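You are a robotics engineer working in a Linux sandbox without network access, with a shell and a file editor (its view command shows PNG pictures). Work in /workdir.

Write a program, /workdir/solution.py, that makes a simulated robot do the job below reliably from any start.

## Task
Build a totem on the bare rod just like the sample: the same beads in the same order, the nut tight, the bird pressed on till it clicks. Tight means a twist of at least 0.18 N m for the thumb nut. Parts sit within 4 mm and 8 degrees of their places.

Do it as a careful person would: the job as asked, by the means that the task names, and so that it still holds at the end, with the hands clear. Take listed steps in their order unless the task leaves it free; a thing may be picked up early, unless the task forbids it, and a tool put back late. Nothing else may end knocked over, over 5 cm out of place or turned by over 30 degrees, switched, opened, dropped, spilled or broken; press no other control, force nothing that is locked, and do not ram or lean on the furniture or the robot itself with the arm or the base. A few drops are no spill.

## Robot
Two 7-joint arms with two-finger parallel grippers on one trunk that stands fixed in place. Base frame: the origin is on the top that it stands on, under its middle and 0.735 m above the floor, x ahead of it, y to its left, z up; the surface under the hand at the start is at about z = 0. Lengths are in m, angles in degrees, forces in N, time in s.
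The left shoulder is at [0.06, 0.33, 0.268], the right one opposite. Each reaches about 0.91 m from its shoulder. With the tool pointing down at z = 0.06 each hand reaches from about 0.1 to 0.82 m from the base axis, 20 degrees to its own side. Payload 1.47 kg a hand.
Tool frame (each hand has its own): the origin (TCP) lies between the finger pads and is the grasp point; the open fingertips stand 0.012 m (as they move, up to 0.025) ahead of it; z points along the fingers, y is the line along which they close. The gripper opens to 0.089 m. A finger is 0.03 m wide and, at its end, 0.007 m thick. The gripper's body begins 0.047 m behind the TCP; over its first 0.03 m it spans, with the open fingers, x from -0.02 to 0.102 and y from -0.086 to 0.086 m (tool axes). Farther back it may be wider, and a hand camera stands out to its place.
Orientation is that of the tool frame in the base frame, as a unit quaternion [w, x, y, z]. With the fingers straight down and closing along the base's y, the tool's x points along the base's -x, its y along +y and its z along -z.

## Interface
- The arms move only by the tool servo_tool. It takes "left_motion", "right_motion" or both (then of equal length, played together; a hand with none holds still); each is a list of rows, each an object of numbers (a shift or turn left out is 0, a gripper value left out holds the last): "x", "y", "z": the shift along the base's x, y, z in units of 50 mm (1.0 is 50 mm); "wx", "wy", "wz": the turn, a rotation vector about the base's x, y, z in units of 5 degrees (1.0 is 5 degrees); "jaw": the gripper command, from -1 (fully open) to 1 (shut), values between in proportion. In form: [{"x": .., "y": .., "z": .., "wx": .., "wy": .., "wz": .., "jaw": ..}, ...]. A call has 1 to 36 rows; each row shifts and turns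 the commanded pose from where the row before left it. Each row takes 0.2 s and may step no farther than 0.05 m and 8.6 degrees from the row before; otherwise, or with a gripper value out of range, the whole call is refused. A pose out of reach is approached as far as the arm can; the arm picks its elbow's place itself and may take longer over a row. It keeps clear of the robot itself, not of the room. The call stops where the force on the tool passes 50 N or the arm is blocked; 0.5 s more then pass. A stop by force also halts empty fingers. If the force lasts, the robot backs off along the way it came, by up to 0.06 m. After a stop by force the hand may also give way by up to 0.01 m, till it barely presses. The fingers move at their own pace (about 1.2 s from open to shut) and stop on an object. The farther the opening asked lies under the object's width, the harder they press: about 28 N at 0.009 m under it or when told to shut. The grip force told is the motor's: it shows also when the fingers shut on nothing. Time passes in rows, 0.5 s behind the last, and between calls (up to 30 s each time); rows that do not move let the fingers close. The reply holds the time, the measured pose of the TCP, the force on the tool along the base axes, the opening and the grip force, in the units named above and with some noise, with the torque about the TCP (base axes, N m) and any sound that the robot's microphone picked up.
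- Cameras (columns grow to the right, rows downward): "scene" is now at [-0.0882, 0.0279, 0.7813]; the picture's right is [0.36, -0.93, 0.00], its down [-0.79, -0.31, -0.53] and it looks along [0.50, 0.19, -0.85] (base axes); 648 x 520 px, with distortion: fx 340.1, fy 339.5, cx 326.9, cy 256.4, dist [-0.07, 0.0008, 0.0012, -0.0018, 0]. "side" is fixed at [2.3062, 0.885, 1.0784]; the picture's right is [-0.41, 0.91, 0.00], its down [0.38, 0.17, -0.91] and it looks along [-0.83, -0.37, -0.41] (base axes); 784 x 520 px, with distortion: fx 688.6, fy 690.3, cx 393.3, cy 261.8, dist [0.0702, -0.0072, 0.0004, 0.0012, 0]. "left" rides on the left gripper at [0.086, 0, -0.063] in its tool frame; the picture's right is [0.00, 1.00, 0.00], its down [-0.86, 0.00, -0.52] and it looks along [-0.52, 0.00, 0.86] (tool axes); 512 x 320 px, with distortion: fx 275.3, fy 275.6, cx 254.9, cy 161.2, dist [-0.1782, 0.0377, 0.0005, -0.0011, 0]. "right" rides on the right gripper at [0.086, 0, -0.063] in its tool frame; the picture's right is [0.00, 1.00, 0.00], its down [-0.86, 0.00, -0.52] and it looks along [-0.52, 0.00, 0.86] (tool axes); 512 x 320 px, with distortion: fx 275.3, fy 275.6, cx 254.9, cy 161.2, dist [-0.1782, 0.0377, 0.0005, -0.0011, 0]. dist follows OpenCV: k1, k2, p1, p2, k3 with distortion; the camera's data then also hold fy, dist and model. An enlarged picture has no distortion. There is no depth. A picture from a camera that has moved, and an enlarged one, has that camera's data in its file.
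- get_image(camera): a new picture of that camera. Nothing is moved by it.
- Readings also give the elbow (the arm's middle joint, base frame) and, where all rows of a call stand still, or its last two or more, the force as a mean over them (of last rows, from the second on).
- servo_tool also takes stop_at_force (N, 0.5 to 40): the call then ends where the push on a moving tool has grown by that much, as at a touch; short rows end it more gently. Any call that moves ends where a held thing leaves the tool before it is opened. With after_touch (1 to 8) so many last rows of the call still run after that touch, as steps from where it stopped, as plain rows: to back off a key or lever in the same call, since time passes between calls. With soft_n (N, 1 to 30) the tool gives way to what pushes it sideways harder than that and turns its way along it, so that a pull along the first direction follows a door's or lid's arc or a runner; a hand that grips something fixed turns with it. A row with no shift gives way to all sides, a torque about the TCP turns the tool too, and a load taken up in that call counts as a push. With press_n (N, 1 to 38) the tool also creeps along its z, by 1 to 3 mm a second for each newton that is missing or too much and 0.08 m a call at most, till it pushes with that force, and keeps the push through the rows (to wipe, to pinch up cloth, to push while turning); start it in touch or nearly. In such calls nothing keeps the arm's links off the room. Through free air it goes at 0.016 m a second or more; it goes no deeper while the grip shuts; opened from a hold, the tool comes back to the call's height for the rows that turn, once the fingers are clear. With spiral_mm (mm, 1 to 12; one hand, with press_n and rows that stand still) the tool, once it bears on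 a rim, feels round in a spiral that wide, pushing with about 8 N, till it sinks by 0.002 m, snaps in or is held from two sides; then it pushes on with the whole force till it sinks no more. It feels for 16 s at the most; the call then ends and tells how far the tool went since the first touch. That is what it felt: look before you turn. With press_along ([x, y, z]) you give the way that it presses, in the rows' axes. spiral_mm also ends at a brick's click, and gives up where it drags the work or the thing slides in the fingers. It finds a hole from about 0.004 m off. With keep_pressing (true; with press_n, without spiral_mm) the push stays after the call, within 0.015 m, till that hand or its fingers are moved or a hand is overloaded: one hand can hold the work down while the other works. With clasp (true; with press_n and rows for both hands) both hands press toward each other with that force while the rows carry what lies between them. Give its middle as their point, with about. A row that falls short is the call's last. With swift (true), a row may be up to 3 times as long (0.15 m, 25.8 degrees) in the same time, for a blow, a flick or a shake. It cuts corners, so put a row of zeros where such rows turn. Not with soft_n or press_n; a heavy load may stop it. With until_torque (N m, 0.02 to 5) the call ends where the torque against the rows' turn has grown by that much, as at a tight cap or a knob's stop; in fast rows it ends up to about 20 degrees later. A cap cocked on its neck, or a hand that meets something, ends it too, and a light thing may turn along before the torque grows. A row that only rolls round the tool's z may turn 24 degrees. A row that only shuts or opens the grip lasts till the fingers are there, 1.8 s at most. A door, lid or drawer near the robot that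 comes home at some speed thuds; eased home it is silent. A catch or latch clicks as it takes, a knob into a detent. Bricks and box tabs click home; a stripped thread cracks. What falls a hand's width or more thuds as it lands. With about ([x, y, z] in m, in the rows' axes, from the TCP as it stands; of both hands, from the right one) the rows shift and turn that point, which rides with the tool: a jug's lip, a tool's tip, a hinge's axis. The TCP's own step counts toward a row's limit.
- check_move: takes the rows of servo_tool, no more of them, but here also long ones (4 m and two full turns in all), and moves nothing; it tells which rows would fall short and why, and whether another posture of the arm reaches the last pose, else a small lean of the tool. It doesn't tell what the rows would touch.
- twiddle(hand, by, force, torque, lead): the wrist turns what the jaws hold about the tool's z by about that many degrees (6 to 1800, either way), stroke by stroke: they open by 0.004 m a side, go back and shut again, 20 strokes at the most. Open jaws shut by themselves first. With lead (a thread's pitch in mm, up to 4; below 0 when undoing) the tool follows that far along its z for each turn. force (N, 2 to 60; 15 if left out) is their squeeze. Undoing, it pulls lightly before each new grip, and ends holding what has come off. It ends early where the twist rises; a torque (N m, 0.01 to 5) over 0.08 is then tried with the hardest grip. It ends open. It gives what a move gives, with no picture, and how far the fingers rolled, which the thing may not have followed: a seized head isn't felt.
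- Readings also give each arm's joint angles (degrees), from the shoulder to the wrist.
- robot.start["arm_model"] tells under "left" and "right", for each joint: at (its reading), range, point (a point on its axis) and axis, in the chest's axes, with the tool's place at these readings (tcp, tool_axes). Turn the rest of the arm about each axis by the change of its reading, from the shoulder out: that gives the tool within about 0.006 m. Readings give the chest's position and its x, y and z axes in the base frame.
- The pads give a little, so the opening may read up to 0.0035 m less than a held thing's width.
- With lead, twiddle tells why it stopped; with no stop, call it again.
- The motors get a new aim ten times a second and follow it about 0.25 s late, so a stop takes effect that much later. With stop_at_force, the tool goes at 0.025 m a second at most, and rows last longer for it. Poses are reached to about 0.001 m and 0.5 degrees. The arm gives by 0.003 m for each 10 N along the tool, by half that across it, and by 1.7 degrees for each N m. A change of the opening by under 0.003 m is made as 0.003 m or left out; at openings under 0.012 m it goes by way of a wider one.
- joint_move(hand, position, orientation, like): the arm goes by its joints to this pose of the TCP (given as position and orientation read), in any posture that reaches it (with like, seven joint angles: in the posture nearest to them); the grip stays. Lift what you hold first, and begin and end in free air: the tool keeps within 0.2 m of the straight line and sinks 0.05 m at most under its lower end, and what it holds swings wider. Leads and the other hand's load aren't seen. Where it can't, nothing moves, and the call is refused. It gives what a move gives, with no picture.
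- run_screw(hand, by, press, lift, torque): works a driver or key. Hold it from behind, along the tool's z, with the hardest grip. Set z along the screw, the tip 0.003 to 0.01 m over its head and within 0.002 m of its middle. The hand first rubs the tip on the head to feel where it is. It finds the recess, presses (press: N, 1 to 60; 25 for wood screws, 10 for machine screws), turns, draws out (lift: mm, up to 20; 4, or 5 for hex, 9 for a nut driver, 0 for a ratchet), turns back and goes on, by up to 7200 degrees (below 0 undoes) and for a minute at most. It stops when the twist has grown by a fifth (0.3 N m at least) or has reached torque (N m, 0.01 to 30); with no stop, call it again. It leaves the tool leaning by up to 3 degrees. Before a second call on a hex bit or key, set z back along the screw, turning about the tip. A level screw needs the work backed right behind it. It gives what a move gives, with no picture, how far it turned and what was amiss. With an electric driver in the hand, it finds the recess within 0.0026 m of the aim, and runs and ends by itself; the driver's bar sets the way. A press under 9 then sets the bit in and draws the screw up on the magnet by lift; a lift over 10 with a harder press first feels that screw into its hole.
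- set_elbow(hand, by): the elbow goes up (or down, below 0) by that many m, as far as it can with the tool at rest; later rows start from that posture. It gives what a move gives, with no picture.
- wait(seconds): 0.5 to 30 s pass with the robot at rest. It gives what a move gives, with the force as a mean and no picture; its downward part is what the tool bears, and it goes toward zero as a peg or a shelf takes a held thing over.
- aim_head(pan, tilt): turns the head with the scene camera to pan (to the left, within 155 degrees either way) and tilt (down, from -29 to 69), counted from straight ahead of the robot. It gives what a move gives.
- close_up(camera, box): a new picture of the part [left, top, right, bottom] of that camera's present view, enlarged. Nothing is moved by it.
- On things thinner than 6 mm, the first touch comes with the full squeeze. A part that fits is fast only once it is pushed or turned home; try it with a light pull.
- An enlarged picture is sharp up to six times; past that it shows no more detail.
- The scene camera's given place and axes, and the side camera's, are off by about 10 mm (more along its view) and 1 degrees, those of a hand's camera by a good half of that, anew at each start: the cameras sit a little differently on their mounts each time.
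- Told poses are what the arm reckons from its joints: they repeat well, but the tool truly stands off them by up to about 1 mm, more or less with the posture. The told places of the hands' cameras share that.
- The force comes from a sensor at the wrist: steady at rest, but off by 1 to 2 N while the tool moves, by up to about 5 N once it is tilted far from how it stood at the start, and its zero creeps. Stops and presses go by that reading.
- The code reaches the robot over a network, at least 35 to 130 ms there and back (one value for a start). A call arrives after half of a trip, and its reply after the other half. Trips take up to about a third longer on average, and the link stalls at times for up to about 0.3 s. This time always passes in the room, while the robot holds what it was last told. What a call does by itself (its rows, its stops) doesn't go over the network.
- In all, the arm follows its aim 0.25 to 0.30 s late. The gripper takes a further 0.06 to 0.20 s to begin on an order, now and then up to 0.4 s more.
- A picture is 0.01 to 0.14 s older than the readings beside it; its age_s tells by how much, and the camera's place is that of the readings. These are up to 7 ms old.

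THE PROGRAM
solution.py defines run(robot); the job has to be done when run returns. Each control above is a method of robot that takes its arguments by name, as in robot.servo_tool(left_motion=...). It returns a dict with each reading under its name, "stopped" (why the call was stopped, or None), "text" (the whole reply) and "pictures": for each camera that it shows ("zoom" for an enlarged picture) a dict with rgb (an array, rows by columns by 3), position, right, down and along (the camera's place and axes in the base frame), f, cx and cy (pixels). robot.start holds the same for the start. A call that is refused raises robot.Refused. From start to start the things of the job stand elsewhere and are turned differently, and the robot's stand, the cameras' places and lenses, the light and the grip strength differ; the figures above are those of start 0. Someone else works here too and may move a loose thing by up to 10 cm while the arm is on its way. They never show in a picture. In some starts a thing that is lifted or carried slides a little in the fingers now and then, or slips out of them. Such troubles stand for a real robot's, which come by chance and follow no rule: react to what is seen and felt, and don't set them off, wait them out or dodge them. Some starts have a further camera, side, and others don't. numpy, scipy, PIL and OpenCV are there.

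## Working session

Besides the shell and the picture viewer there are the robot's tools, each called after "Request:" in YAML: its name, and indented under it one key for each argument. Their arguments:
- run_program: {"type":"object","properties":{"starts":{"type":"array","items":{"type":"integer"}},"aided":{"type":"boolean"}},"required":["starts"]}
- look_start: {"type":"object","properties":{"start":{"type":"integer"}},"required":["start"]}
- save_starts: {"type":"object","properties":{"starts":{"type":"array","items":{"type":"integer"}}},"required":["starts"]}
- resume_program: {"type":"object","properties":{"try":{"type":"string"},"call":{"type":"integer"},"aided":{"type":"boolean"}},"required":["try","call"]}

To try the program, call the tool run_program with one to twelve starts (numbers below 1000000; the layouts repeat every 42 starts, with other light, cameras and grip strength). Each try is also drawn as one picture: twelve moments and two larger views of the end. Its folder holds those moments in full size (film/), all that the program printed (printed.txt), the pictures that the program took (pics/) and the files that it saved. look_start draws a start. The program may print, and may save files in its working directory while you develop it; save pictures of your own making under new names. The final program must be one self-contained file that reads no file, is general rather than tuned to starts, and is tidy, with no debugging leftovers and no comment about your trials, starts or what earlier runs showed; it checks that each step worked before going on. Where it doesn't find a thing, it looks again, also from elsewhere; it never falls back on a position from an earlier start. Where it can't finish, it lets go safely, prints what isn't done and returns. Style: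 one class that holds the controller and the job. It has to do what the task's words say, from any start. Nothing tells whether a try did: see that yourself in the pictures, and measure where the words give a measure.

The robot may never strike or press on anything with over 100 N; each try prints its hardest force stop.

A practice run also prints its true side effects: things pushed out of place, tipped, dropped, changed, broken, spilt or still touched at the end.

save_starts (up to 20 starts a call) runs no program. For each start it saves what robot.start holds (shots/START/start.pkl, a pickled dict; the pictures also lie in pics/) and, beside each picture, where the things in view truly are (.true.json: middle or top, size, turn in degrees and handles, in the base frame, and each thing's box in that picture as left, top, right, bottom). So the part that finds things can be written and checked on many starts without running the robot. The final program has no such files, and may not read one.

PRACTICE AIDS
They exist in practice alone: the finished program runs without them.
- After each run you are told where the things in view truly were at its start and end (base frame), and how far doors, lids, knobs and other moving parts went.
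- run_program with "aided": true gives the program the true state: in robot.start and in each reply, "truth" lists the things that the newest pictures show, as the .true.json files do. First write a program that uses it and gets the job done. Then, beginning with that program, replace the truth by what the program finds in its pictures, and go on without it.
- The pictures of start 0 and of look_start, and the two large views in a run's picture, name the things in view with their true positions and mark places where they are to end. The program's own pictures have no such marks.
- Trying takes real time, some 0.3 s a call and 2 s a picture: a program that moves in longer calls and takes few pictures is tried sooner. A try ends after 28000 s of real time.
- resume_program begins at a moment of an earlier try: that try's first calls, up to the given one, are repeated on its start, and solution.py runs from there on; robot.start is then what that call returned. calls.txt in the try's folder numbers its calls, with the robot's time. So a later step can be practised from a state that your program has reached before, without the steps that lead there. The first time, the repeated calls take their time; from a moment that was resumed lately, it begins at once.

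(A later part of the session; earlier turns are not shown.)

Request:
run_program:
  starts: [0,42,126,8,9,11,25,30,31,37,38,39]
  aided: true

```text
start 0: the program ran to its end; ended at 229 s after 139 calls; force stops 0; side effects: none; picture: runs/075_start0/film.png
truly, at the start (base frame, m): totem stand middle [0.339, 0.158, 0.144], turned -91.0 degrees; ball bead middle [0.47, 0.013, 0.02], turned 29.0 degrees; saucer bead middle [0.477, 0.2, 0.009], turned 7.0 degrees; melon bead middle [0.387, 0.281, 0.018], turned 13.0 degrees; drum bead middle [0.248, -0.004, 0.015], turned -17.0 degrees; diamond bead middle [0.472, 0.111, 0.015], turned -104.0 degrees; bell bead middle [0.552, 0.381, 0.017], turned 34.0 degrees; berry bead middle [0.381, 0.002, 0.014], turned -138.0 degrees; thumb nut middle [0.226, 0.185, 0.007], turned -20.0 degrees; bird finial middle [0.576, 0.155, 0.012], turned 113.0 degrees; barrel bead middle [0.47, -0.06, 0.023], turned 90.0 degrees; cone bead middle [0.56, 0.04, 0.016], turned 90.0 degrees; sample totem middle [0.105, 0.196, 0.163], turned 91.0 degrees
truly, at the end (base frame, m): totem stand middle [0.339, 0.158, 0.144], turned -91.0 degrees; ball bead middle [0.47, 0.013, 0.02], turned 29.0 degrees; saucer bead middle [0.477, 0.2, 0.009], turned 7.0 degrees; melon bead middle [0.419, 0.289, 0.018], turned 11.0 degrees; drum bead middle [0.248, -0.004, 0.015], turned -17.0 degrees; diamond bead middle [0.472, 0.111, 0.015], turned -104.0 degrees; bell bead middle [0.536, 0.355, 0.017], turned 26.0 degrees; berry bead middle [0.381, 0.002, 0.014], turned -138.0 degrees; thumb nut middle [0.243, -0.107, 0.007], turned -152.0 degrees; bird finial middle [0.576, 0.155, 0.012], turned 113.0 degrees; cone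 bead middle [0.56, 0.04, 0.016], turned 90.0 degrees; barrel bead middle [0.47, -0.06, 0.023], turned 90.0 degrees

start 42: the program ran to its end; ended at 227 s after 139 calls; force stops 0; side effects: none; picture: runs/075_start42/film.png
truly, at the start (base frame, m): totem stand middle [0.339, 0.158, 0.144], turned -91.0 degrees; ball bead middle [0.47, 0.013, 0.02], turned 29.0 degrees; saucer bead middle [0.477, 0.2, 0.009], turned 7.0 degrees; melon bead middle [0.387, 0.281, 0.018], turned 13.0 degrees; drum bead middle [0.248, -0.004, 0.015], turned -17.0 degrees; diamond bead middle [0.472, 0.111, 0.015], turned -104.0 degrees; bell bead middle [0.552, 0.381, 0.017], turned 34.0 degrees; berry bead middle [0.381, 0.002, 0.014], turned -138.0 degrees; thumb nut middle [0.226, 0.185, 0.007], turned -20.0 degrees; bird finial middle [0.576, 0.155, 0.012], turned 113.0 degrees; barrel bead middle [0.47, -0.06, 0.023], turned 90.0 degrees; sample totem middle [0.105, 0.196, 0.163], turned 91.0 degrees; cone bead middle [0.56, 0.04, 0.016], turned 90.0 degrees
truly, at the end (base frame, m): totem stand middle [0.339, 0.158, 0.144], turned -91.0 degrees; ball bead middle [0.441, 0.04, 0.02], turned 33.0 degrees; saucer bead middle [0.475, 0.229, 0.009], turned 14.0 degrees; melon bead middle [0.387, 0.281, 0.018], turned 13.0 degrees; drum bead middle [0.248, -0.004, 0.015], turned -17.0 degrees; diamond bead middle [0.472, 0.111, 0.015], turned -104.0 degrees; bell bead middle [0.552, 0.381, 0.017], turned 34.0 degrees; berry bead middle [0.381, 0.002, 0.014], turned -138.0 degrees; thumb nut middle [0.288, -0.091, 0.007], turned 175.0 degrees; bird finial middle [0.576, 0.155, 0.012], turned 113.0 degrees; cone bead middle [0.56, 0.04, 0.016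], turned 90.0 degrees; barrel bead middle [0.47, -0.06, 0.023], turned 90.0 degrees; sample totem middle [0.105, 0.196, 0.163], turned 91.0 degrees

start 126: the program ran to its end; ended at 221 s after 136 calls; force stops 0; side effects: none; picture: runs/075_start126/film.png
truly, at the start (base frame, m): totem stand middle [0.339, 0.158, 0.144], turned -91.0 degrees; ball bead middle [0.47, 0.013, 0.02], turned 29.0 degrees; saucer bead middle [0.477, 0.2, 0.009], turned 7.0 degrees; melon bead middle [0.387, 0.281, 0.018], turned 13.0 degrees; drum bead middle [0.248, -0.004, 0.015], turned -17.0 degrees; diamond bead middle [0.472, 0.111, 0.015], turned -104.0 degrees; bell bead middle [0.552, 0.381, 0.017], turned 34.0 degrees; berry bead middle [0.381, 0.002, 0.014], turned -138.0 degrees; thumb nut middle [0.226, 0.185, 0.007], turned -20.0 degrees; bird finial middle [0.576, 0.155, 0.012], turned 113.0 degrees; barrel bead middle [0.47, -0.06, 0.023], turned 90.0 degrees
truly, at the end (base frame, m): totem stand middle [0.339, 0.158, 0.144], turned -91.0 degrees; ball bead middle [0.532, -0.015, 0.02], turned 29.0 degrees; saucer bead middle [0.477, 0.2, 0.009], turned 7.0 degrees; melon bead middle [0.387, 0.281, 0.018], turned 13.0 degrees; drum bead middle [0.248, -0.004, 0.015], turned -17.0 degrees; diamond bead middle [0.472, 0.111, 0.015], turned -104.0 degrees; bell bead middle [0.552, 0.381, 0.017], turned 34.0 degrees; berry bead middle [0.376, -0.003, 0.014], turned -139.0 degrees; thumb nut middle [0.271, -0.098, 0.007], turned -63.0 degrees; bird finial middle [0.576, 0.155, 0.012], turned 113.0 degrees; barrel bead middle [0.47, -0.06, 0.023], turned 90.0 degrees; cone bead middle [0.56, 0.04, 0.016], turned 90.0 degrees

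start 8: the program ran to its end; ended at 223 s after 127 calls; force stops 0; side effects: none; picture: runs/075_start8/film.png
truly, at the start (base frame, m): totem stand middle [0.513, 0.181, 0.144], turned -148.0 degrees; ball bead middle [0.358, -0.161, 0.02], turned 83.0 degrees; saucer bead middle [0.665, 0.301, 0.009], turned -50.0 degrees; melon bead middle [0.635, 0.053, 0.018], turned 71.0 degrees; drum bead middle [0.403, 0.033, 0.015], turned 99.0 degrees; diamond bead middle [0.349, 0.093, 0.015], turned -166.0 degrees; bell bead middle [0.587, 0.341, 0.017], turned 34.0 degrees; berry bead middle [0.369, 0.301, 0.014], turned 67.0 degrees; thumb nut middle [0.653, 0.216, 0.007], turned 160.0 degrees; bird finial middle [0.691, 0.115, 0.012], turned -155.0 degrees; sample totem middle [0.406, 0.44, 0.163], turned 38.0 degrees; cone bead middle [0.495, -0.014, 0.016], turned 45.0 degrees; barrel bead middle [0.361, -0.021, 0.023], turned 45.0 degrees
truly, at the end (base frame, m): totem stand middle [0.513, 0.182, 0.144], turned -148.0 degrees; ball bead middle [0.33, -0.158, 0.02], turned 79.0 degrees; saucer bead middle [0.665, 0.301, 0.009], turned -50.0 degrees; melon bead middle [0.606, 0.061, 0.018], turned 66.0 degrees; drum bead middle [0.403, 0.033, 0.015], turned 99.0 degrees; diamond bead middle [0.349, 0.093, 0.015], turned -166.0 degrees; bell bead middle [0.587, 0.341, 0.017], turned 34.0 degrees; berry bead middle [0.369, 0.301, 0.014], turned 67.0 degrees; thumb nut middle [0.257, 0.008, 0.007], turned 64.0 degrees; bird finial middle [0.691, 0.115, 0.012], turned -155.0 degrees; barrel bead middle [0.361, -0.021, 0.023], turned 45.0 degrees; cone bead middle [0.495, -0.014, 0.016], turned 45.0 degrees

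start 9: the program ran to its end; ended at 368 s after 214 calls; force stops 0; side effects: none; picture: runs/075_start9/film.png
truly, at the start (base frame, m): totem stand middle [0.485, 0.151, 0.144], turned 39.0 degrees; ball bead middle [0.203, 0.038, 0.02], turned -126.0 degrees; saucer bead middle [0.53, 0.307, 0.009], turned 73.0 degrees; melon bead middle [0.628, 0.058, 0.018], turned -108.0 degrees; drum bead middle [0.344, 0.257, 0.015], turned -52.0 degrees; diamond bead middle [0.363, 0.072, 0.015], turned 36.0 degrees; bell bead middle [0.727, 0.15, 0.017], turned -37.0 degrees; berry bead middle [0.326, 0.174, 0.014], turned -28.0 degrees; thumb nut middle [0.633, 0.193, 0.007], turned -59.0 degrees; bird finial middle [0.629, 0.287, 0.012], turned 54.0 degrees; sample totem middle [0.317, 0.439, 0.163], turned 23.0 degrees; barrel bead middle [0.361, -0.021, 0.023], turned 45.0 degrees; cone bead middle [0.495, -0.014, 0.016], turned 45.0 degrees
truly, at the end (base frame, m):

start 11: the program ran to its end; ended at 201 s after 124 calls; force stops 0; side effects: none; picture: runs/075_start11/film.png
truly, at the start (base frame, m): totem stand middle [0.423, 0.144, 0.144], turned -60.0 degrees; ball bead middle [0.366, -0.142, 0.02], turned 41.0 degrees; saucer bead middle [0.554, 0.343, 0.009], turned 92.0 degrees; melon bead middle [0.49, 0.266, 0.018], turned 126.0 degrees; drum bead middle [0.234, 0.129, 0.015], turned -44.0 degrees; diamond bead middle [0.644, 0.24, 0.015], turned 18.0 degrees; bell bead middle [0.638, 0.094, 0.017], turned -28.0 degrees; berry bead middle [0.718, 0.27, 0.014], turned -131.0 degrees; thumb nut middle [0.311, 0.24, 0.007], turned 17.0 degrees; bird finial middle [0.457, -0.086, 0.012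], turned -138.0 degrees; cone bead middle [0.495, -0.014, 0.016], turned 45.0 degrees; barrel bead middle [0.361, -0.021, 0.023], turned 45.0 degrees; sample totem middle [0.415, 0.409, 0.163], turned 28.0 degrees
truly, at the end (base frame, m): totem stand middle [0.422, 0.144, 0.144], turned -60.0 degrees; ball bead middle [0.366, -0.142, 0.02], turned 41.0 degrees; saucer bead middle [0.554, 0.343, 0.009], turned 92.0 degrees; melon bead middle [0.49, 0.266, 0.018], turned 126.0 degrees; drum bead middle [0.234, 0.129, 0.015], turned -44.0 degrees; diamond bead middle [0.644, 0.24, 0.015], turned 18.0 degrees; bell bead middle [0.638, 0.094, 0.017], turned -28.0 degrees; berry bead middle [0.703, 0.242, 0.014], turned -131.0 degrees; thumb nut middle [0.283, 0.041, 0.007], turned -129.0 degrees; bird finial middle [0.457, -0.086, 0.012], turned -138.0 degrees; barrel bead middle [0.361, -0.021, 0.023], turned 45.0 degrees; cone bead middle [0.495, -0.014, 0.016], turned 45.0 degrees

start 25: the program ran to its end; ended at 228 s after 137 calls; force stops 0; side effects: none; picture: runs/075_start25/film.png
truly, at the start (base frame, m): totem stand middle [0.375, 0.188, 0.144], turned -106.0 degrees; ball bead middle [0.391, -0.13, 0.02], turned 43.0 degrees; saucer bead middle [0.654, 0.276, 0.009], turned -111.0 degrees; melon bead middle [0.662, 0.159, 0.018], turned 9.0 degrees; drum bead middle [0.227, 0.127, 0.015], turned -178.0 degrees; diamond bead middle [0.422, 0.015, 0.015], turned 36.0 degrees; bell bead middle [0.536, 0.333, 0.017], turned -4.0 degrees; berry bead middle [0.509, 0.101, 0.014], turned -176.0 degrees; thumb nut middle [0.497, 0.271, 0.007], turned 117.0 degrees; bird finial middle [0.583, 0.198, 0.013], turned -58.0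 degrees; sample totem middle [0.335, 0.404, 0.163], turned 42.0 degrees; barrel bead middle [0.361, -0.021, 0.023], turned 45.0 degrees; cone bead middle [0.495, -0.014, 0.016], turned 45.0 degrees
truly, at the end (base frame, m): totem stand middle [0.375, 0.188, 0.144], turned -106.0 degrees; ball bead middle [0.391, -0.13, 0.02], turned 43.0 degrees; saucer bead middle [0.654, 0.276, 0.009], turned -111.0 degrees; melon bead middle [0.643, 0.134, 0.018], turned 21.0 degrees; drum bead middle [0.221, 0.153, 0.015], turned -177.0 degrees; diamond bead middle [0.422, 0.015, 0.015], turned 36.0 degrees; bell bead middle [0.536, 0.333, 0.017], turned -4.0 degrees; berry bead middle [0.509, 0.101, 0.014], turned -176.0 degrees; thumb nut middle [0.312, 0.057, 0.007], turned -154.0 degrees; bird finial middle [0.583, 0.198, 0.013], turned -58.0 degrees; barrel bead middle [0.361, -0.021, 0.023], turned 45.0 degrees; cone bead middle [0.495, -0.014, 0.016], turned 45.0 degrees; sample totem middle [0.335, 0.404, 0.163], turned 42.0 degrees

start 30: the program ran to its end; ended at 255 s after 156 calls; force stops 0; side effects: none; picture: runs/075_start30/film.png
truly, at the start (base frame, m): totem stand middle [0.477, 0.156, 0.144], turned 42.0 degrees; ball bead middle [0.639, 0.199, 0.02], turned -114.0 degrees; saucer bead middle [0.668, 0.302, 0.009], turned 41.0 degrees; melon bead middle [0.466, 0.342, 0.018], turned -114.0 degrees; drum bead middle [0.332, 0.071, 0.015], turned -14.0 degrees; diamond bead middle [0.388, 0.259, 0.015], turned 163.0 degrees; bell bead middle [0.755, 0.268, 0.017], turned 163.0 degrees; berry bead middle [0.557, 0.286, 0.014], turned 40.0 degrees; thumb nut middle [0.625, 0.074, 0.007], turned 14.0 degrees; bird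 finial middle [0.434, 0.027, 0.012], turned -58.0 degrees; sample totem middle [0.344, 0.432, 0.163], turned 62.0 degrees; cone bead middle [0.495, -0.014, 0.016], turned 45.0 degrees; barrel bead middle [0.361, -0.021, 0.023], turned 45.0 degrees
truly, at the end (base frame, m): totem stand middle [0.477, 0.156, 0.144], turned 42.0 degrees; ball bead middle [0.639, 0.199, 0.02], turned -114.0 degrees; saucer bead middle [0.668, 0.302, 0.009], turned 41.0 degrees; melon bead middle [0.466, 0.342, 0.018], turned -114.0 degrees; drum bead middle [0.332, 0.071, 0.015], turned -14.0 degrees; diamond bead middle [0.388, 0.259, 0.015], turned 163.0 degrees; bell bead middle [0.755, 0.268, 0.017], turned 163.0 degrees; berry bead middle [0.571, 0.257, 0.014], turned 34.0 degrees; thumb nut middle [0.265, -0.068, 0.007], turned 21.0 degrees; bird finial middle [0.43, 0.034, 0.013], turned -89.0 degrees; barrel bead middle [0.361, -0.021, 0.023], turned 45.0 degrees; cone bead middle [0.495, -0.014, 0.016], turned 45.0 degrees

start 31: the program ran to its end; ended at 224 s after 132 calls; force stops 0; side effects: none; picture: runs/075_start31/film.png
truly, at the start (base frame, m): totem stand middle [0.468, 0.266, 0.144], turned 37.0 degrees; ball bead middle [0.426, -0.125, 0.02], turned -167.0 degrees; saucer bead middle [0.599, 0.397, 0.009], turned -150.0 degrees; melon bead middle [0.683, 0.186, 0.018], turned 176.0 degrees; drum bead middle [0.344, 0.08, 0.015], turned -34.0 degrees; diamond bead middle [0.295, 0.309, 0.015], turned 169.0 degrees; bell bead middle [0.81, 0.272, 0.017], turned -41.0 degrees; berry bead middle [0.683, 0.32, 0.014], turned -106.0 degrees; thumb nut middle [0.299, -0.03, 0.007], turned -83.0 degrees; bird finial middle [0.63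, 0.045, 0.012], turned 116.0 degrees; sample totem middle [0.345, 0.452, 0.163], turned 53.0 degrees; barrel bead middle [0.396, 0.014, 0.023], turned 45.0 degrees; cone bead middle [0.53, 0.021, 0.016], turned 45.0 degrees
truly, at the end (base frame, m): totem stand middle [0.468, 0.266, 0.144], turned 37.0 degrees; ball bead middle [0.426, -0.125, 0.02], turned -167.0 degrees; saucer bead middle [0.599, 0.397, 0.009], turned -150.0 degrees; melon bead middle [0.647, 0.205, 0.018], turned 165.0 degrees; drum bead middle [0.344, 0.08, 0.015], turned -34.0 degrees; diamond bead middle [0.295, 0.309, 0.015], turned 169.0 degrees; bell bead middle [0.81, 0.272, 0.017], turned -41.0 degrees; berry bead middle [0.683, 0.32, 0.014], turned -106.0 degrees; thumb nut middle [0.446, 0.088, 0.007], turned 124.0 degrees; bird finial middle [0.63, 0.045, 0.012], turned 116.0 degrees; cone bead middle [0.53, 0.021, 0.016], turned 45.0 degrees; barrel bead middle [0.396, 0.014, 0.023], turned 45.0 degrees

start 37: the program ran to its end; ended at 261 s after 148 calls; force stops 0; side effects: none; picture: runs/075_start37/film.png
truly, at the start (base frame, m): totem stand middle [0.453, 0.116, 0.144], turned 122.0 degrees; ball bead middle [0.614, 0.083, 0.02], turned 42.0 degrees; saucer bead middle [0.544, 0.277, 0.009], turned 117.0 degrees; melon bead middle [0.624, 0.222, 0.018], turned -24.0 degrees; drum bead middle [0.293, 0.184, 0.015], turned -99.0 degrees; diamond bead middle [0.168, 0.137, 0.015], turned 45.0 degrees; bell bead middle [0.712, 0.148, 0.017], turned 180.0 degrees; berry bead middle [0.625, 0.357, 0.014], turned 151.0 degrees; thumb nut middle [0.746, 0.236, 0.007], turned 45.0 degrees; bird finial middle [0.425, 0.286, 0.012], turned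 -26.0 degrees; cone bead middle [0.495, -0.014, 0.016], turned 45.0 degrees; sample totem middle [0.308, 0.403, 0.163], turned 21.0 degrees; barrel bead middle [0.361, -0.021, 0.023], turned 45.0 degrees
truly, at the end (base frame, m): totem stand middle [0.453, 0.116, 0.144], turned 122.0 degrees; ball bead middle [0.614, 0.083, 0.02], turned 42.0 degrees; saucer bead middle [0.544, 0.277, 0.009], turned 117.0 degrees; melon bead middle [0.624, 0.222, 0.018], turned -24.0 degrees; drum bead middle [0.293, 0.184, 0.015], turned -99.0 degrees; diamond bead middle [0.168, 0.137, 0.015], turned 45.0 degrees; bell bead middle [0.684, 0.155, 0.017], turned 179.0 degrees; berry bead middle [0.619, 0.33, 0.014], turned 157.0 degrees; thumb nut middle [0.306, 0.055, 0.007], turned -121.0 degrees; bird finial middle [0.425, 0.286, 0.012], turned -26.0 degrees; sample totem middle [0.308, 0.403, 0.163], turned 21.0 degrees; cone bead middle [0.495, -0.014, 0.016], turned 45.0 degrees

start 38: the program ran to its end; ended at 267 s after 167 calls; force stops 0; side effects: none; picture: runs/075_start38/film.png
truly, at the start (base frame, m): totem stand middle [0.387, 0.067, 0.144], turned 53.0 degrees; ball bead middle [0.254, -0.189, 0.02], turned 16.0 degrees; saucer bead middle [0.558, 0.136, 0.009], turned 12.0 degrees; melon bead middle [0.299, 0.173, 0.018], turned 148.0 degrees; drum bead middle [0.333, -0.042, 0.015], turned -69.0 degrees; diamond bead middle [0.24, 0.033, 0.015], turned 172.0 degrees; bell bead middle [0.501, -0.049, 0.017], turned -93.0 degrees; berry bead middle [0.373, 0.219, 0.014], turned -116.0 degrees; thumb nut middle [0.45, -0.152, 0.007], turned -147.0 degrees; bird finial middle [0.489, 0.286, 0.012], turned -13.0 degrees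; barrel bead middle [0.29, -0.092, 0.023], turned 45.0 degrees; cone bead middle [0.424, -0.085, 0.016], turned 45.0 degrees; sample totem middle [0.385, 0.414, 0.163], turned 44.0 degrees
truly, at the end (base frame, m): totem stand middle [0.387, 0.067, 0.144], turned 53.0 degrees; ball bead middle [0.254, -0.189, 0.02], turned 16.0 degrees; saucer bead middle [0.532, 0.147, 0.009], turned 12.0 degrees; melon bead middle [0.299, 0.173, 0.018], turned 148.0 degrees; drum bead middle [0.333, -0.042, 0.015], turned -69.0 degrees; diamond bead middle [0.24, 0.032, 0.015], turned 172.0 degrees; bell bead middle [0.501, -0.049, 0.017], turned -93.0 degrees; berry bead middle [0.351, 0.236, 0.014], turned -113.0 degrees; thumb nut middle [0.318, 0.117, 0.007], turned -105.0 degrees; bird finial middle [0.489, 0.286, 0.012], turned -13.0 degrees; sample totem middle [0.385, 0.414, 0.163], turned 44.0 degrees; cone bead middle [0.424, -0.085, 0.016], turned 45.0 degrees; barrel bead middle [0.29, -0.092, 0.023], turned 45.0 degrees

start 39: the program ran to its end; ended at 238 s after 140 calls; force stops 0; side effects: none; picture: runs/075_start39/film.png
truly, at the start (base frame, m): totem stand middle [0.368, 0.102, 0.144], turned -46.0 degrees; ball bead middle [0.341, -0.19, 0.02], turned 157.0 degrees; saucer bead middle [0.515, 0.218, 0.009], turned -40.0 degrees; melon bead middle [0.567, 0.094, 0.018], turned -174.0 degrees; drum bead middle [0.33, 0.265, 0.015], turned 131.0 degrees; diamond bead middle [0.087, 0.079, 0.015], turned -148.0 degrees; bell bead middle [0.675, 0.13, 0.017], turned 22.0 degrees; berry bead middle [0.467, 0.023, 0.014], turned 143.0 degrees; thumb nut middle [0.244, -0.009, 0.007], turned -103.0 degrees; bird finial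 middle [0.568, -0.056, 0.012], turned -162.0 degrees; sample totem middle [0.433, 0.353, 0.163], turned 49.0 degrees; cone bead middle [0.424, -0.085, 0.016], turned 45.0 degrees; barrel bead middle [0.29, -0.092, 0.023], turned 45.0 degrees
truly, at the end (base frame, m): totem stand middle [0.368, 0.102, 0.144], turned -46.0 degrees; ball bead middle [0.311, -0.187, 0.02], turned 167.0 degrees; saucer bead middle [0.505, 0.194, 0.009], turned -37.0 degrees; melon bead middle [0.567, 0.094, 0.018], turned -174.0 degrees; drum bead middle [0.33, 0.265, 0.015], turned 131.0 degrees; diamond bead middle [0.087, 0.079, 0.015], turned -148.0 degrees; bell bead middle [0.675, 0.13, 0.017], turned 22.0 degrees; berry bead middle [0.467, 0.023, 0.014], turned 143.0 degrees; thumb nut middle [0.246, -0.005, 0.007], turned 80.0 degrees; bird finial middle [0.568, -0.056, 0.012], turned -162.0 degrees; sample totem middle [0.433, 0.353, 0.163], turned 49.0 degrees; cone bead middle [0.424, -0.085, 0.016], turned 45.0 degrees; barrel bead middle [0.29, -0.092, 0.023], turned 45.0 degrees
```

```bash
cd /workdir/runs; for d in 075_*; do echo "== $d"; cat $d/printed.txt; grep -E "WEDGED|GOT|GAVE|setback|PUSH|MOVED|FORCE|REFUSED|ASTRAY|TIGHT" $d/log.txt | cut -c1-170; done; cat /tmp/feas.txt
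```

```text
== 075_start0
[21 34] ASTRAY [  38.   -1.  -35.   91.    9.   95. -116.] [  19.   -1.  -16.   91.   10.   95. -116.]
[60 99] GOT nut attempt 0
[67 108] TIGHT stand [100.  -6. -34. 145. 151. -37.  87.]
[68 111]    servo l [0.2534, 0.1301, 0.0655] F [-0.7, 0.5, 1.3] T [0.08, -0.05, 0.01] o 0.0276 16.8 stopped in row 2 (left hand): FORCE 
[68 111] WEDGED at [0.2541 0.1294 0.0411]
[85 133] PUSH way [-0.0172 -0.9999] roll -20 tilt -0
[88 143] setback no hand could get around it
[103 158] GOT nut attempt 1
[116 180] PUSH way [0.9702 0.2421] roll -19 tilt -19
[125 199] MOVED melon [32.  8.  0.] tilt 0
[130 211] PUSH way [-0.5149 -0.8573] roll 50 tilt -0
[139 229] MOVED bell [-16. -26.   0.] tilt 0
== 075_start11
[29 50] ASTRAY [-78. -57.  55.  84.  29.  90. -70.] [-65. -41.  64.  85.   8.  84. -56.]
[40 66] ASTRAY [-81. -56.  55.  82.  34.  91. -13.] [-71. -43.  62.  84.  17.  84.  -2.]
[64 102] GOT nut attempt 0
[67 109] TIGHT stand [  78.   -3.  -38.  142.   -3.   41. -107.]
[68 113] WEDGED at [0.3677 0.0746 0.008 ]
[76 123] PUSH way [ 0.5103 -0.86  ] roll 0 tilt -20
[79 132] setback no hand could get around it
[85 140] TIGHT nut [ 73.   4. -33. 135.   3.  42. -82.]
[94 148] GOT nut attempt 1
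[96 155]    servo l [0.2719, 0.0163, 0.0272] F [0.3, -0.1, 0.3] T [0.0, -0.01, 0.0] o 0.03 17.5 stopped in row 3 (left hand): FORCE 
[105 166] PUSH way [-0.4897 -0.8719] roll -20 tilt -0
[112 181] MOVED berry [-15. -28.   0.] tilt 0
[116 187] PUSH way [0.4897 0.8719] roll 46 tilt 13
[124 201] MOVED nut [11. 25.  0.] tilt 0
== 075_start126
[22 39] ASTRAY [ 37.   3. -35.  88.  13.  91. -97.] [ 22.   2. -19.  88.  12.  91. -97.]
[61 108] GOT nut attempt 0
[69 118] TIGHT stand [ 97.  -6. -31. 146. 151. -37.  88.]
[70 122] WEDGED at [0.2516 0.13   0.0069]
[86 143] PUSH way [-0.2773 -0.9608] roll -20 tilt -0
[89 152] setback no hand could get around it
[104 168] GOT nut attempt 1
[116 187] PUSH way [-0.7205 -0.6934] roll -35 tilt -0
[118 193]    servo l [0.3969, 0.018, 0.0283] F [0.1, 1.4, -1.8] T [-0.07, -0.09, -0.07] o 0.0 22.3 stopped in row 10 (left hand): FORCE 
[124 198] MOVED berry [-5. -5.  0.] tilt 0
[127 206] PUSH way [-0.9998  0.0192] roll -50 tilt -0
[129 212]    servo l [0.2936, -0.0992, 0.0253] F [-0.6, 0.1, -1.7] T [0.0, -0.27, -0.02] o 0.0 21.5 stopped in row 11 (left hand): FORCE 
[136 221] MOVED nut [-10.   0.   0.] tilt 0
== 075_start25
[60 106] GOT nut attempt 0
[69 117] TIGHT stand [  70.   56.  -77.  104. -122.  -72.  139.]
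[70 121] WEDGED at [0.4575 0.1639 0.0066]
[88 144] PUSH way [-0.0143 -0.9999] roll 0 tilt -20
[91 154] setback no hand could get around it
[106 172] GOT nut attempt 1
[109 181]    servo l [0.3125, 0.0566, 0.0307] F [-0.6, -0.2, 0.4] T [-0.03, -0.05, 0.01] o 0.0277 16.9 stopped in row 3 (left hand): FORCE 
[119 194] PUSH way [-0.7171 -0.6969] roll 33 tilt 16
[126 207] MOVED melon [-19. -25.   0.] tilt 0
[129 213] PUSH way [-0.245   0.9695] roll 50 tilt -0
[137 228] MOVED drum [-6. 26.  0.] tilt 0
== 075_start30
[27 46] ASTRAY [-88. -56.  55.  82.  35.  91.  71.] [-75. -41.  64.  84.  14.  84.  84.]
[60 94] GOT nut attempt 0
[62 98] TIGHT stand [-25.  18.  40. 121. -16.  46.  66.]
[63 102]    servo l [0.5439, 0.214, 0.0281] F [-0.1, 0.0, 0.2] T [0.01, -0.03, 0.0] o 0.0285 17.4 stopped in row 3 (left hand): FORCE 
[63 102] WEDGED at [0.544  0.2134 0.0069]
[73 117] PUSH way [ 0.8358 -0.5491] roll -0 tilt -20
[75 125]    servo l [0.5521, 0.2312, 0.0324] F [-0.3, 0.0, -0.5] T [-0.02, -0.03, 0.01] o 0.0 22.0 stopped in row 17 (left hand): FORCE 
[76 126] setback no hand could get around it
[84 138] PUSH way [ 0.6652 -0.7467] roll 0 tilt -20
[87 148] setback no hand could get around it
[102 167] TIGHT nut [  31.   58.  -37.   57. -148.  -73. -136.]
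[111 174] GOT nut attempt 2
[115 185]    servo l [0.265, -0.0674, 0.0271] F [-0.1, -0.2, 0.2] T [0.0, 0.02, -0.01] o 0.0275 17.3 stopped in row 3 (left hand): FORCE 
[130 210] PUSH way [ 0.4493 -0.8934] roll 20 tilt -0
[145 234] MOVED berry [ 14. -29.   0.] tilt 0
[148 241] PUSH way [-0.4493  0.8934] roll 46 tilt 13
[156 255] MOVED bird [-4.  7.  1.] tilt 84
== 075_start31
[61 102] GOT nut attempt 0
[64 110] TIGHT stand [  19.  -10.    0.  150.    0.   41. -125.]
[65 114]    servo l [0.3956, 0.2157, 0.0281] F [0.5, 0.6, -0.2] T [-0.1, 0.02, 0.0] o 0.0296 17.0 stopped in row 3 (left hand): FORCE 
[65 114] WEDGED at [0.3967 0.2151 0.0056]
[74 126] PUSH way [ 0.3644 -0.9312] roll 0 tilt -20
[77 136] setback no hand could get around it
[83 144] PUSH way [ 0.3644 -0.9312] roll -20 tilt -0
[86 154] setback no hand could get around it
[101 171] GOT nut attempt 2
[112 190] PUSH way [-0.1152 -0.9933] roll -35 tilt -0
[113 194]    servo l [0.3007, 0.3572, 0.0289] F [0.2, 0.3, -0.1] T [-0.02, 0.01, 0.02] o 0.0 23.0 stopped in row 3 (left hand): FORCE 
[119 201] MOVED diamond [0. 0. 0.] tilt 0
[125 211] PUSH way [-0.9162  0.4008] roll 0 tilt -20
[132 224] MOVED melon [-36.  19.   0.] tilt 0
== 075_start37
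[28 49] ASTRAY [-88. -57.  55.  81.  35.  91.  72.] [-78. -46.  62.  82.  19.  85.  82.]
[38 65] ASTRAY [-90. -56.  56.  83.  31.  94. -21.] [-75. -37.  66.  85.   7.  87.  -5.]
[62 101] GOT nut attempt 0
[64 104] TIGHT stand [ 18.  10.  -1. 126.   0.  44.  50.]
[65 108] WEDGED at [0.5113 0.1868 0.0057]
[74 122] PUSH way [ 0.7349 -0.6782] roll -0 tilt -20
[76 130]    servo l [0.5268, 0.1995, 0.0323] F [0.3, -0.4, 0.3] T [0.07, 0.05, -0.02] o 0.0 20.1 stopped in row 20 (left hand): FORCE 
[77 132] setback no hand could get around it
[84 143] PUSH way [ 0.7349 -0.6782] roll -0 tilt -20
[86 149]    servo l [0.5313, 0.1889, 0.0322] F [0.4, -0.4, 0.5] T [0.09, 0.05, -0.03] o 0.0 20.6 stopped in row 12 (left hand): FORCE 
[87 151] setback no hand could get around it
[93 160] PUSH way [-0.2974  0.9548] roll 0 tilt -20
[96 170] setback no hand could get around it
[112 191] GOT nut attempt 3
[117 203]    servo l [0.3051, 0.0544, 0.0278] F [0.4, -0.3, 0.5] T [0.06, 0.07, 0.0] o 0.03 17.5 stopped in row 3 (left hand): FORCE 
[126 215] PUSH way [-0.9755  0.2199] roll -19 tilt -19
[136 236] MOVED bell [-28.   7.   0.] tilt 0
[141 246] PUSH way [-0.2199 -0.9755] roll 50 tilt -0
[148 260] MOVED berry [ -6. -27.   0.] tilt 0
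== 075_start38
[57 92] GOT nut attempt 0
[66 104] TIGHT stand [-18.  38.  83. 127. 133. -58.  55.]
[67 108] WEDGED at [0.3001 0.0939 0.0062]
[84 132] PUSH way [0.6015 0.7989] roll 20 tilt -0
[87 142] setback no hand could get around it
[95 152] PUSH way [0.6015 0.7989] roll 35 tilt -0
[96 156]    servo l [0.2829, 0.0866, 0.0287] F [-0.1, -0.4, 0.0] T [0.05, -0.05, 0.0] o 0.0 22.7 stopped in row 3 (left hand): FORCE 
[97 157] setback no hand could get around it
[105 167] PUSH way [0.6015 0.7989] roll 35 tilt -0
[106 171]    servo l [0.2838, 0.0856, 0.0294] F [0.2, -0.3, 0.4] T [0.03, 0.02, 0.04] o 0.0 23.2 stopped in row 3 (left hand): FORCE 
[107 173] setback no hand could get around it
[115 182] PUSH way [0.6015 0.7989] roll 35 tilt -0
[116 186]    servo l [0.2834, 0.0866, 0.0291] F [0.0, -0.2, -0.1] T [0.02, -0.01, 0.01] o 0.0 22.7 stopped in row 3 (left hand): FORCE 
[117 188] setback no hand could get around it
[125 198] PUSH way [0.6015 0.7989] roll 35 tilt -0
[126 202]    servo l [0.2829, 0.0859, 0.0293] F [0.5, -0.3, 0.3] T [0.01, 0.02, 0.05] o 0.0 22.9 stopped in row 3 (left hand): FORCE 
[127 203] setback no hand could get around it
[135 212] PUSH way [0.6015 0.7989] roll 35 tilt -0
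[136 217]    servo l [0.2835, 0.0862, 0.0291] F [0.4, 0.1, 0.3] T [0.02, 0.03, 0.02] o 0.0 22.8 stopped in row 3 (left hand): FORCE 
[137 218] setback no hand could get around it
[137 218] GAVE UP
[146 228] PUSH way [-0.9273  0.3743] roll -33 tilt -16
[156 245] MOVED saucer [-26.  11.   0.] tilt 0
[159 252] PUSH way [-0.616   0.7878] roll 46 tilt -13
[167 267] MOVED berry [-22.  17.   0.] tilt 0
== 075_start39
[60 101] GOT nut attempt 0
[62 108] TIGHT stand [ 18. -14.  32. 152.  11.  41. -96.]
[63 112] WEDGED at [0.287  0.0653 0.0071]
[71 122] PUSH way [ 0.4762 -0.8793] roll 0 tilt -20
[73 130]    servo l [0.2692, 0.0565, 0.0332] F [0.0, 0.0, 0.0] T [0.01, -0.01, 0.01] o 0.0 22.7 stopped in row 17 (left hand): FORCE 
[74 131] setback no hand could get around it
[80 138] PUSH way [ 0.4762 -0.8793] roll 0 tilt -20
[82 146]    servo l [0.2813, 0.0435, 0.0331] F [0.0, 0.0, 0.0] T [0.01, 0.01, 0.01] o 0.0 22.6 stopped in row 17 (left hand): FORCE 
[83 147] setback no hand could get around it
[89 154] PUSH way [ 0.4762 -0.8793] roll 0 tilt -20
[92 164] setback no hand could get around it
[108 182] GOT nut attempt 3
[110 188]    servo l [0.2465, -0.0045, 0.0307] F [-0.2, -0.1, 1.3] T [-0.01, 0.05, 0.01] o 0.0275 17.4 stopped in row 3 (left hand): FORCE 
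[120 201] PUSH way [-0.9585  0.2851] roll 33 tilt 16
[127 214] MOVED ball [-30.   3.   0.] tilt 0
[132 222] PUSH way [-0.4352 -0.9003] roll 50 tilt -0
[140 238] MOVED saucer [-10. -24.   0.] tilt 0
== 075_start42
[60 102] GOT nut attempt 0
[68 113] TIGHT stand [101.  -6. -35. 146. 150. -37.  89.]
[69 115]    servo l [0.2515, 0.1287, 0.0644] F [-0.1, -0.2, -0.2] T [0.06, 0.03, 0.01] o 0.0275 16.9 stopped in row 2 (left hand): FORCE 
[69 115] WEDGED at [0.2525 0.1284 0.0408]
[85 135] PUSH way [-0.014  -0.9999] roll -20 tilt -0
[88 145] setback no hand could get around it
[103 160] GOT nut attempt 1
[119 185] PUSH way [-0.6972  0.7169] roll 0 tilt -20
[128 204] MOVED ball [-29.  27.   0.] tilt 0
[131 212] PUSH way [0.014  0.9999] roll 0 tilt -20
[139 227] MOVED saucer [-2. 29.  0.] tilt 0
== 075_start8
[59 93] GOT nut attempt 0
[63 100] TIGHT stand [-23.  -4.  37. 142.   4.  41. 133.]
[64 104]    servo l [0.4401, 0.2353, 0.0273] F [-0.1, -0.2, 0.3] T [0.03, -0.02, 0.0] o 0.0295 16.1 stopped in row 3 (left hand): FORCE 
[64 104] WEDGED at [0.4408 0.2357 0.0092]
[75 125] PUSH way [-0.8434 -0.5373] roll -0 tilt -20
[78 134] setback no hand could get around it
[96 161] GOT nut attempt 1
[99 170]    servo l [0.2552, 0.0076, 0.031] F [0.0, -0.3, 0.1] T [-0.01, 0.0, 0.0] o 0.0301 17.6 stopped in row 3 (left hand): FORCE 
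[109 184] PUSH way [-0.9763  0.2165] roll -19 tilt -19
[116 199] MOVED melon [-29.   8.   0.] tilt 0
[120 208] PUSH way [-0.9763  0.2165] roll 46 tilt -13
[127 222] MOVED ball [-28.   3.   0.] tilt 0
== 075_start9
[60 111] setback the lift was stopped
[78 136] GOT nut attempt 1
[88 149] TIGHT stand [  32.   55.  -36.   62. -149.  -72. -142.]
[89 153]    servo l [0.5706, 0.1827, 0.0283] F [0.3, -0.1, 0.4] T [0.01, -0.01, -0.01] o 0.0276 15.7 stopped in row 3 (left hand): FORCE 
[89 153] WEDGED at [0.5688 0.1799 0.0053]
[107 178] PUSH way [ 0.8087 -0.5882] roll -0 tilt -20
[109 184]    servo l [0.5714, 0.2024, 0.0333] F [0.0, 0.2, -0.1] T [-0.03, 0.01, -0.02] o 0.0 23.0 stopped in row 11 (left hand): FORCE 
[110 186] setback no hand could get around it
[118 199] PUSH way [ 0.8087 -0.5882] roll -0 tilt -20
[120 206]    servo l [0.5729, 0.2018, 0.0327] F [-0.3, 0.2, -0.1] T [-0.03, -0.03, -0.01] o 0.0 22.8 stopped in row 11 (left hand): FORCE 
[121 207] setback no hand could get around it
[129 220] PUSH way [ 0.8087 -0.5882] roll -0 tilt -20
[131 228]    servo l [0.5769, 0.199, 0.0329] F [0.0, 0.2, -0.1] T [-0.02, -0.01, -0.03] o 0.0 21.7 stopped in row 13 (left hand): FORCE 
[132 229] setback no hand could get around it
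[140 242] PUSH way [ 0.8087 -0.5882] roll -0 tilt -20
[142 249]    servo l [0.5793, 0.1966, 0.032] F [-0.1, 0.3, 0.0] T [0.0, -0.01, -0.02] o 0.0 22.3 stopped in row 12 (left hand): FORCE 
[143 250] setback no hand could get around it
[160 274] TIGHT nut [   2.   60.   40.   54.  145.  -76. -101.]
[169 283] GOT nut attempt 4
[174 298]    servo l [0.283, -0.0689, 0.0276] F [0.0, 0.0, 0.3] T [0.01, 0.01, -0.02] o 0.0279 16.5 stopped in row 3 (left hand): FORCE 
[193 324] PUSH way [-0.1559  0.9878] roll 50 tilt -0
[201 339] MOVED ball [0. 0. 0.] tilt 0
[205 348] PUSH way [-0.3589 -0.9334] roll 46 tilt -13
[214 368] MOVED bird [0. 0. 0.] tilt 84
0 nut:l15 20s
1 drum:l-30T/f80 berr:l-15 bird:l-30 81s
2 melo:l-15 ? nut:l-15 11s
3  16s
4 bird:l-15 15s
5  17s
6  23s
7 bird:l-15 12s
8  40s
9  52s
10 drum:l-15 ? 22s
11 drum:l-15 bird:l0T 32s
12 nut:l-15 31s
13 melo:l-15 diam:l30 30s
14 diam:l-15 berr:l-15 20s
15 melo:l-15 berr:l-15 bird:l-15 21s
16 ball:l-15 melo:l-15 23s
17 ball:l-15 diam:l-15 26s
18  20s
19 drum:l-15 18s
20 bell:l-15 18s
21 diam:l-15 nut:l-15 17s
22  13s
23 ball:l-15 10s
24 ball:r0 berr:l-15 bird:r0 43s
25 drum:l-15 12s
26  16s
27  19s
28 bird:l-15 14s
```

```bash
cd /workdir/runs; sed -n '/\[18[0-9] /,$p' 075_start9/log.txt | cut -c1-200; echo; sed -n '/\[9[0-7] /p' 075_start38/log.txt | cut -c1-200;  sed -n '/\[11[0-9] /p' 075_start9/log.txt | cut -c1-200
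```

```text
[92 147] FOUND nut (array([0.3183, 0.1165, 0.007 ]), array([-0.,  0.,  1.]), np.float64(0.77), 'err [ 0.3 -0.5 -0. ] tilt 0')
[92 147] ==== CKPT nudge cpu 23
[92 147] NUDGE nut [0.3183 0.1165 0.007 ]
[93 149]    servo l [0.2619, 0.03, 0.2542] F [-0.2, -0.3, -0.1] T [0.04, -0.02, 0.0] o 0.0 23.2  
[94 151]    joint l [0.2528, 0.0883, 0.107] F [0.2, -0.3, 0.1] T [0.03, 0.03, 0.02] o 0.0 22.9  
[95 152]    joint l [0.2833, 0.0867, 0.1073] F [-0.3, -0.2, -0.1] T [0.02, -0.04, -0.01] o 0.0 22.5  
[95 152] PUSH way [0.6015 0.7989] roll 35 tilt -0
[96 156]    servo l [0.2829, 0.0866, 0.0287] F [-0.1, -0.4, 0.0] T [0.05, -0.05, 0.0] o 0.0 22.7 stopped in row 3 (left hand): FORCE 
[97 157]    servo l [0.2827, 0.0869, 0.1084] F [0.0, -0.3, -0.4] T [0.05, -0.02, 0.01] o 0.0 22.4  
[97 157] TROUBLE no hand could get around it
[97 157] setback no hand could get around it
[97 157] ==== CKPT search cpu 24
[110 186]    servo l [0.5709, 0.2027, 0.1124] F [-0.3, 0.1, -0.3] T [-0.01, -0.03, -0.02] o 0.0 22.1  
[110 186] TROUBLE no hand could get around it
[110 186] setback no hand could get around it
[110 186] ==== CKPT search cpu 26
[115 192] FOUND nut (array([0.5726, 0.1798, 0.007 ]), array([-0.,  0., -1.]), np.float64(0.67), 'err [-0.4 -0.2  0. ] tilt 180')
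[115 192] ==== CKPT nudge cpu 28
[115 192] NUDGE nut [0.5726 0.1798 0.007 ]
[116 194]    servo l [0.5825, 0.1078, 0.2546] F [0.1, -0.1, -0.1] T [0.03, 0.02, -0.02] o 0.0 22.3  
[117 198]    joint l [0.5601, 0.2304, 0.1184] F [0.3, 0.2, 0.0] T [-0.01, 0.03, -0.04] o 0.0 22.6  
[118 199]    joint l [0.5584, 0.2129, 0.1122] F [-0.1, 0.3, 0.1] T [-0.02, -0.01, -0.03] o 0.0 22.1  
[118 199] PUSH way [ 0.8087 -0.5882] roll -0 tilt -20
[119 203]    servo l [0.5588, 0.2131, 0.0323] F [0.0, 0.0, 0.0] T [0.02, -0.01, -0.03] o 0.0 22.6  
```

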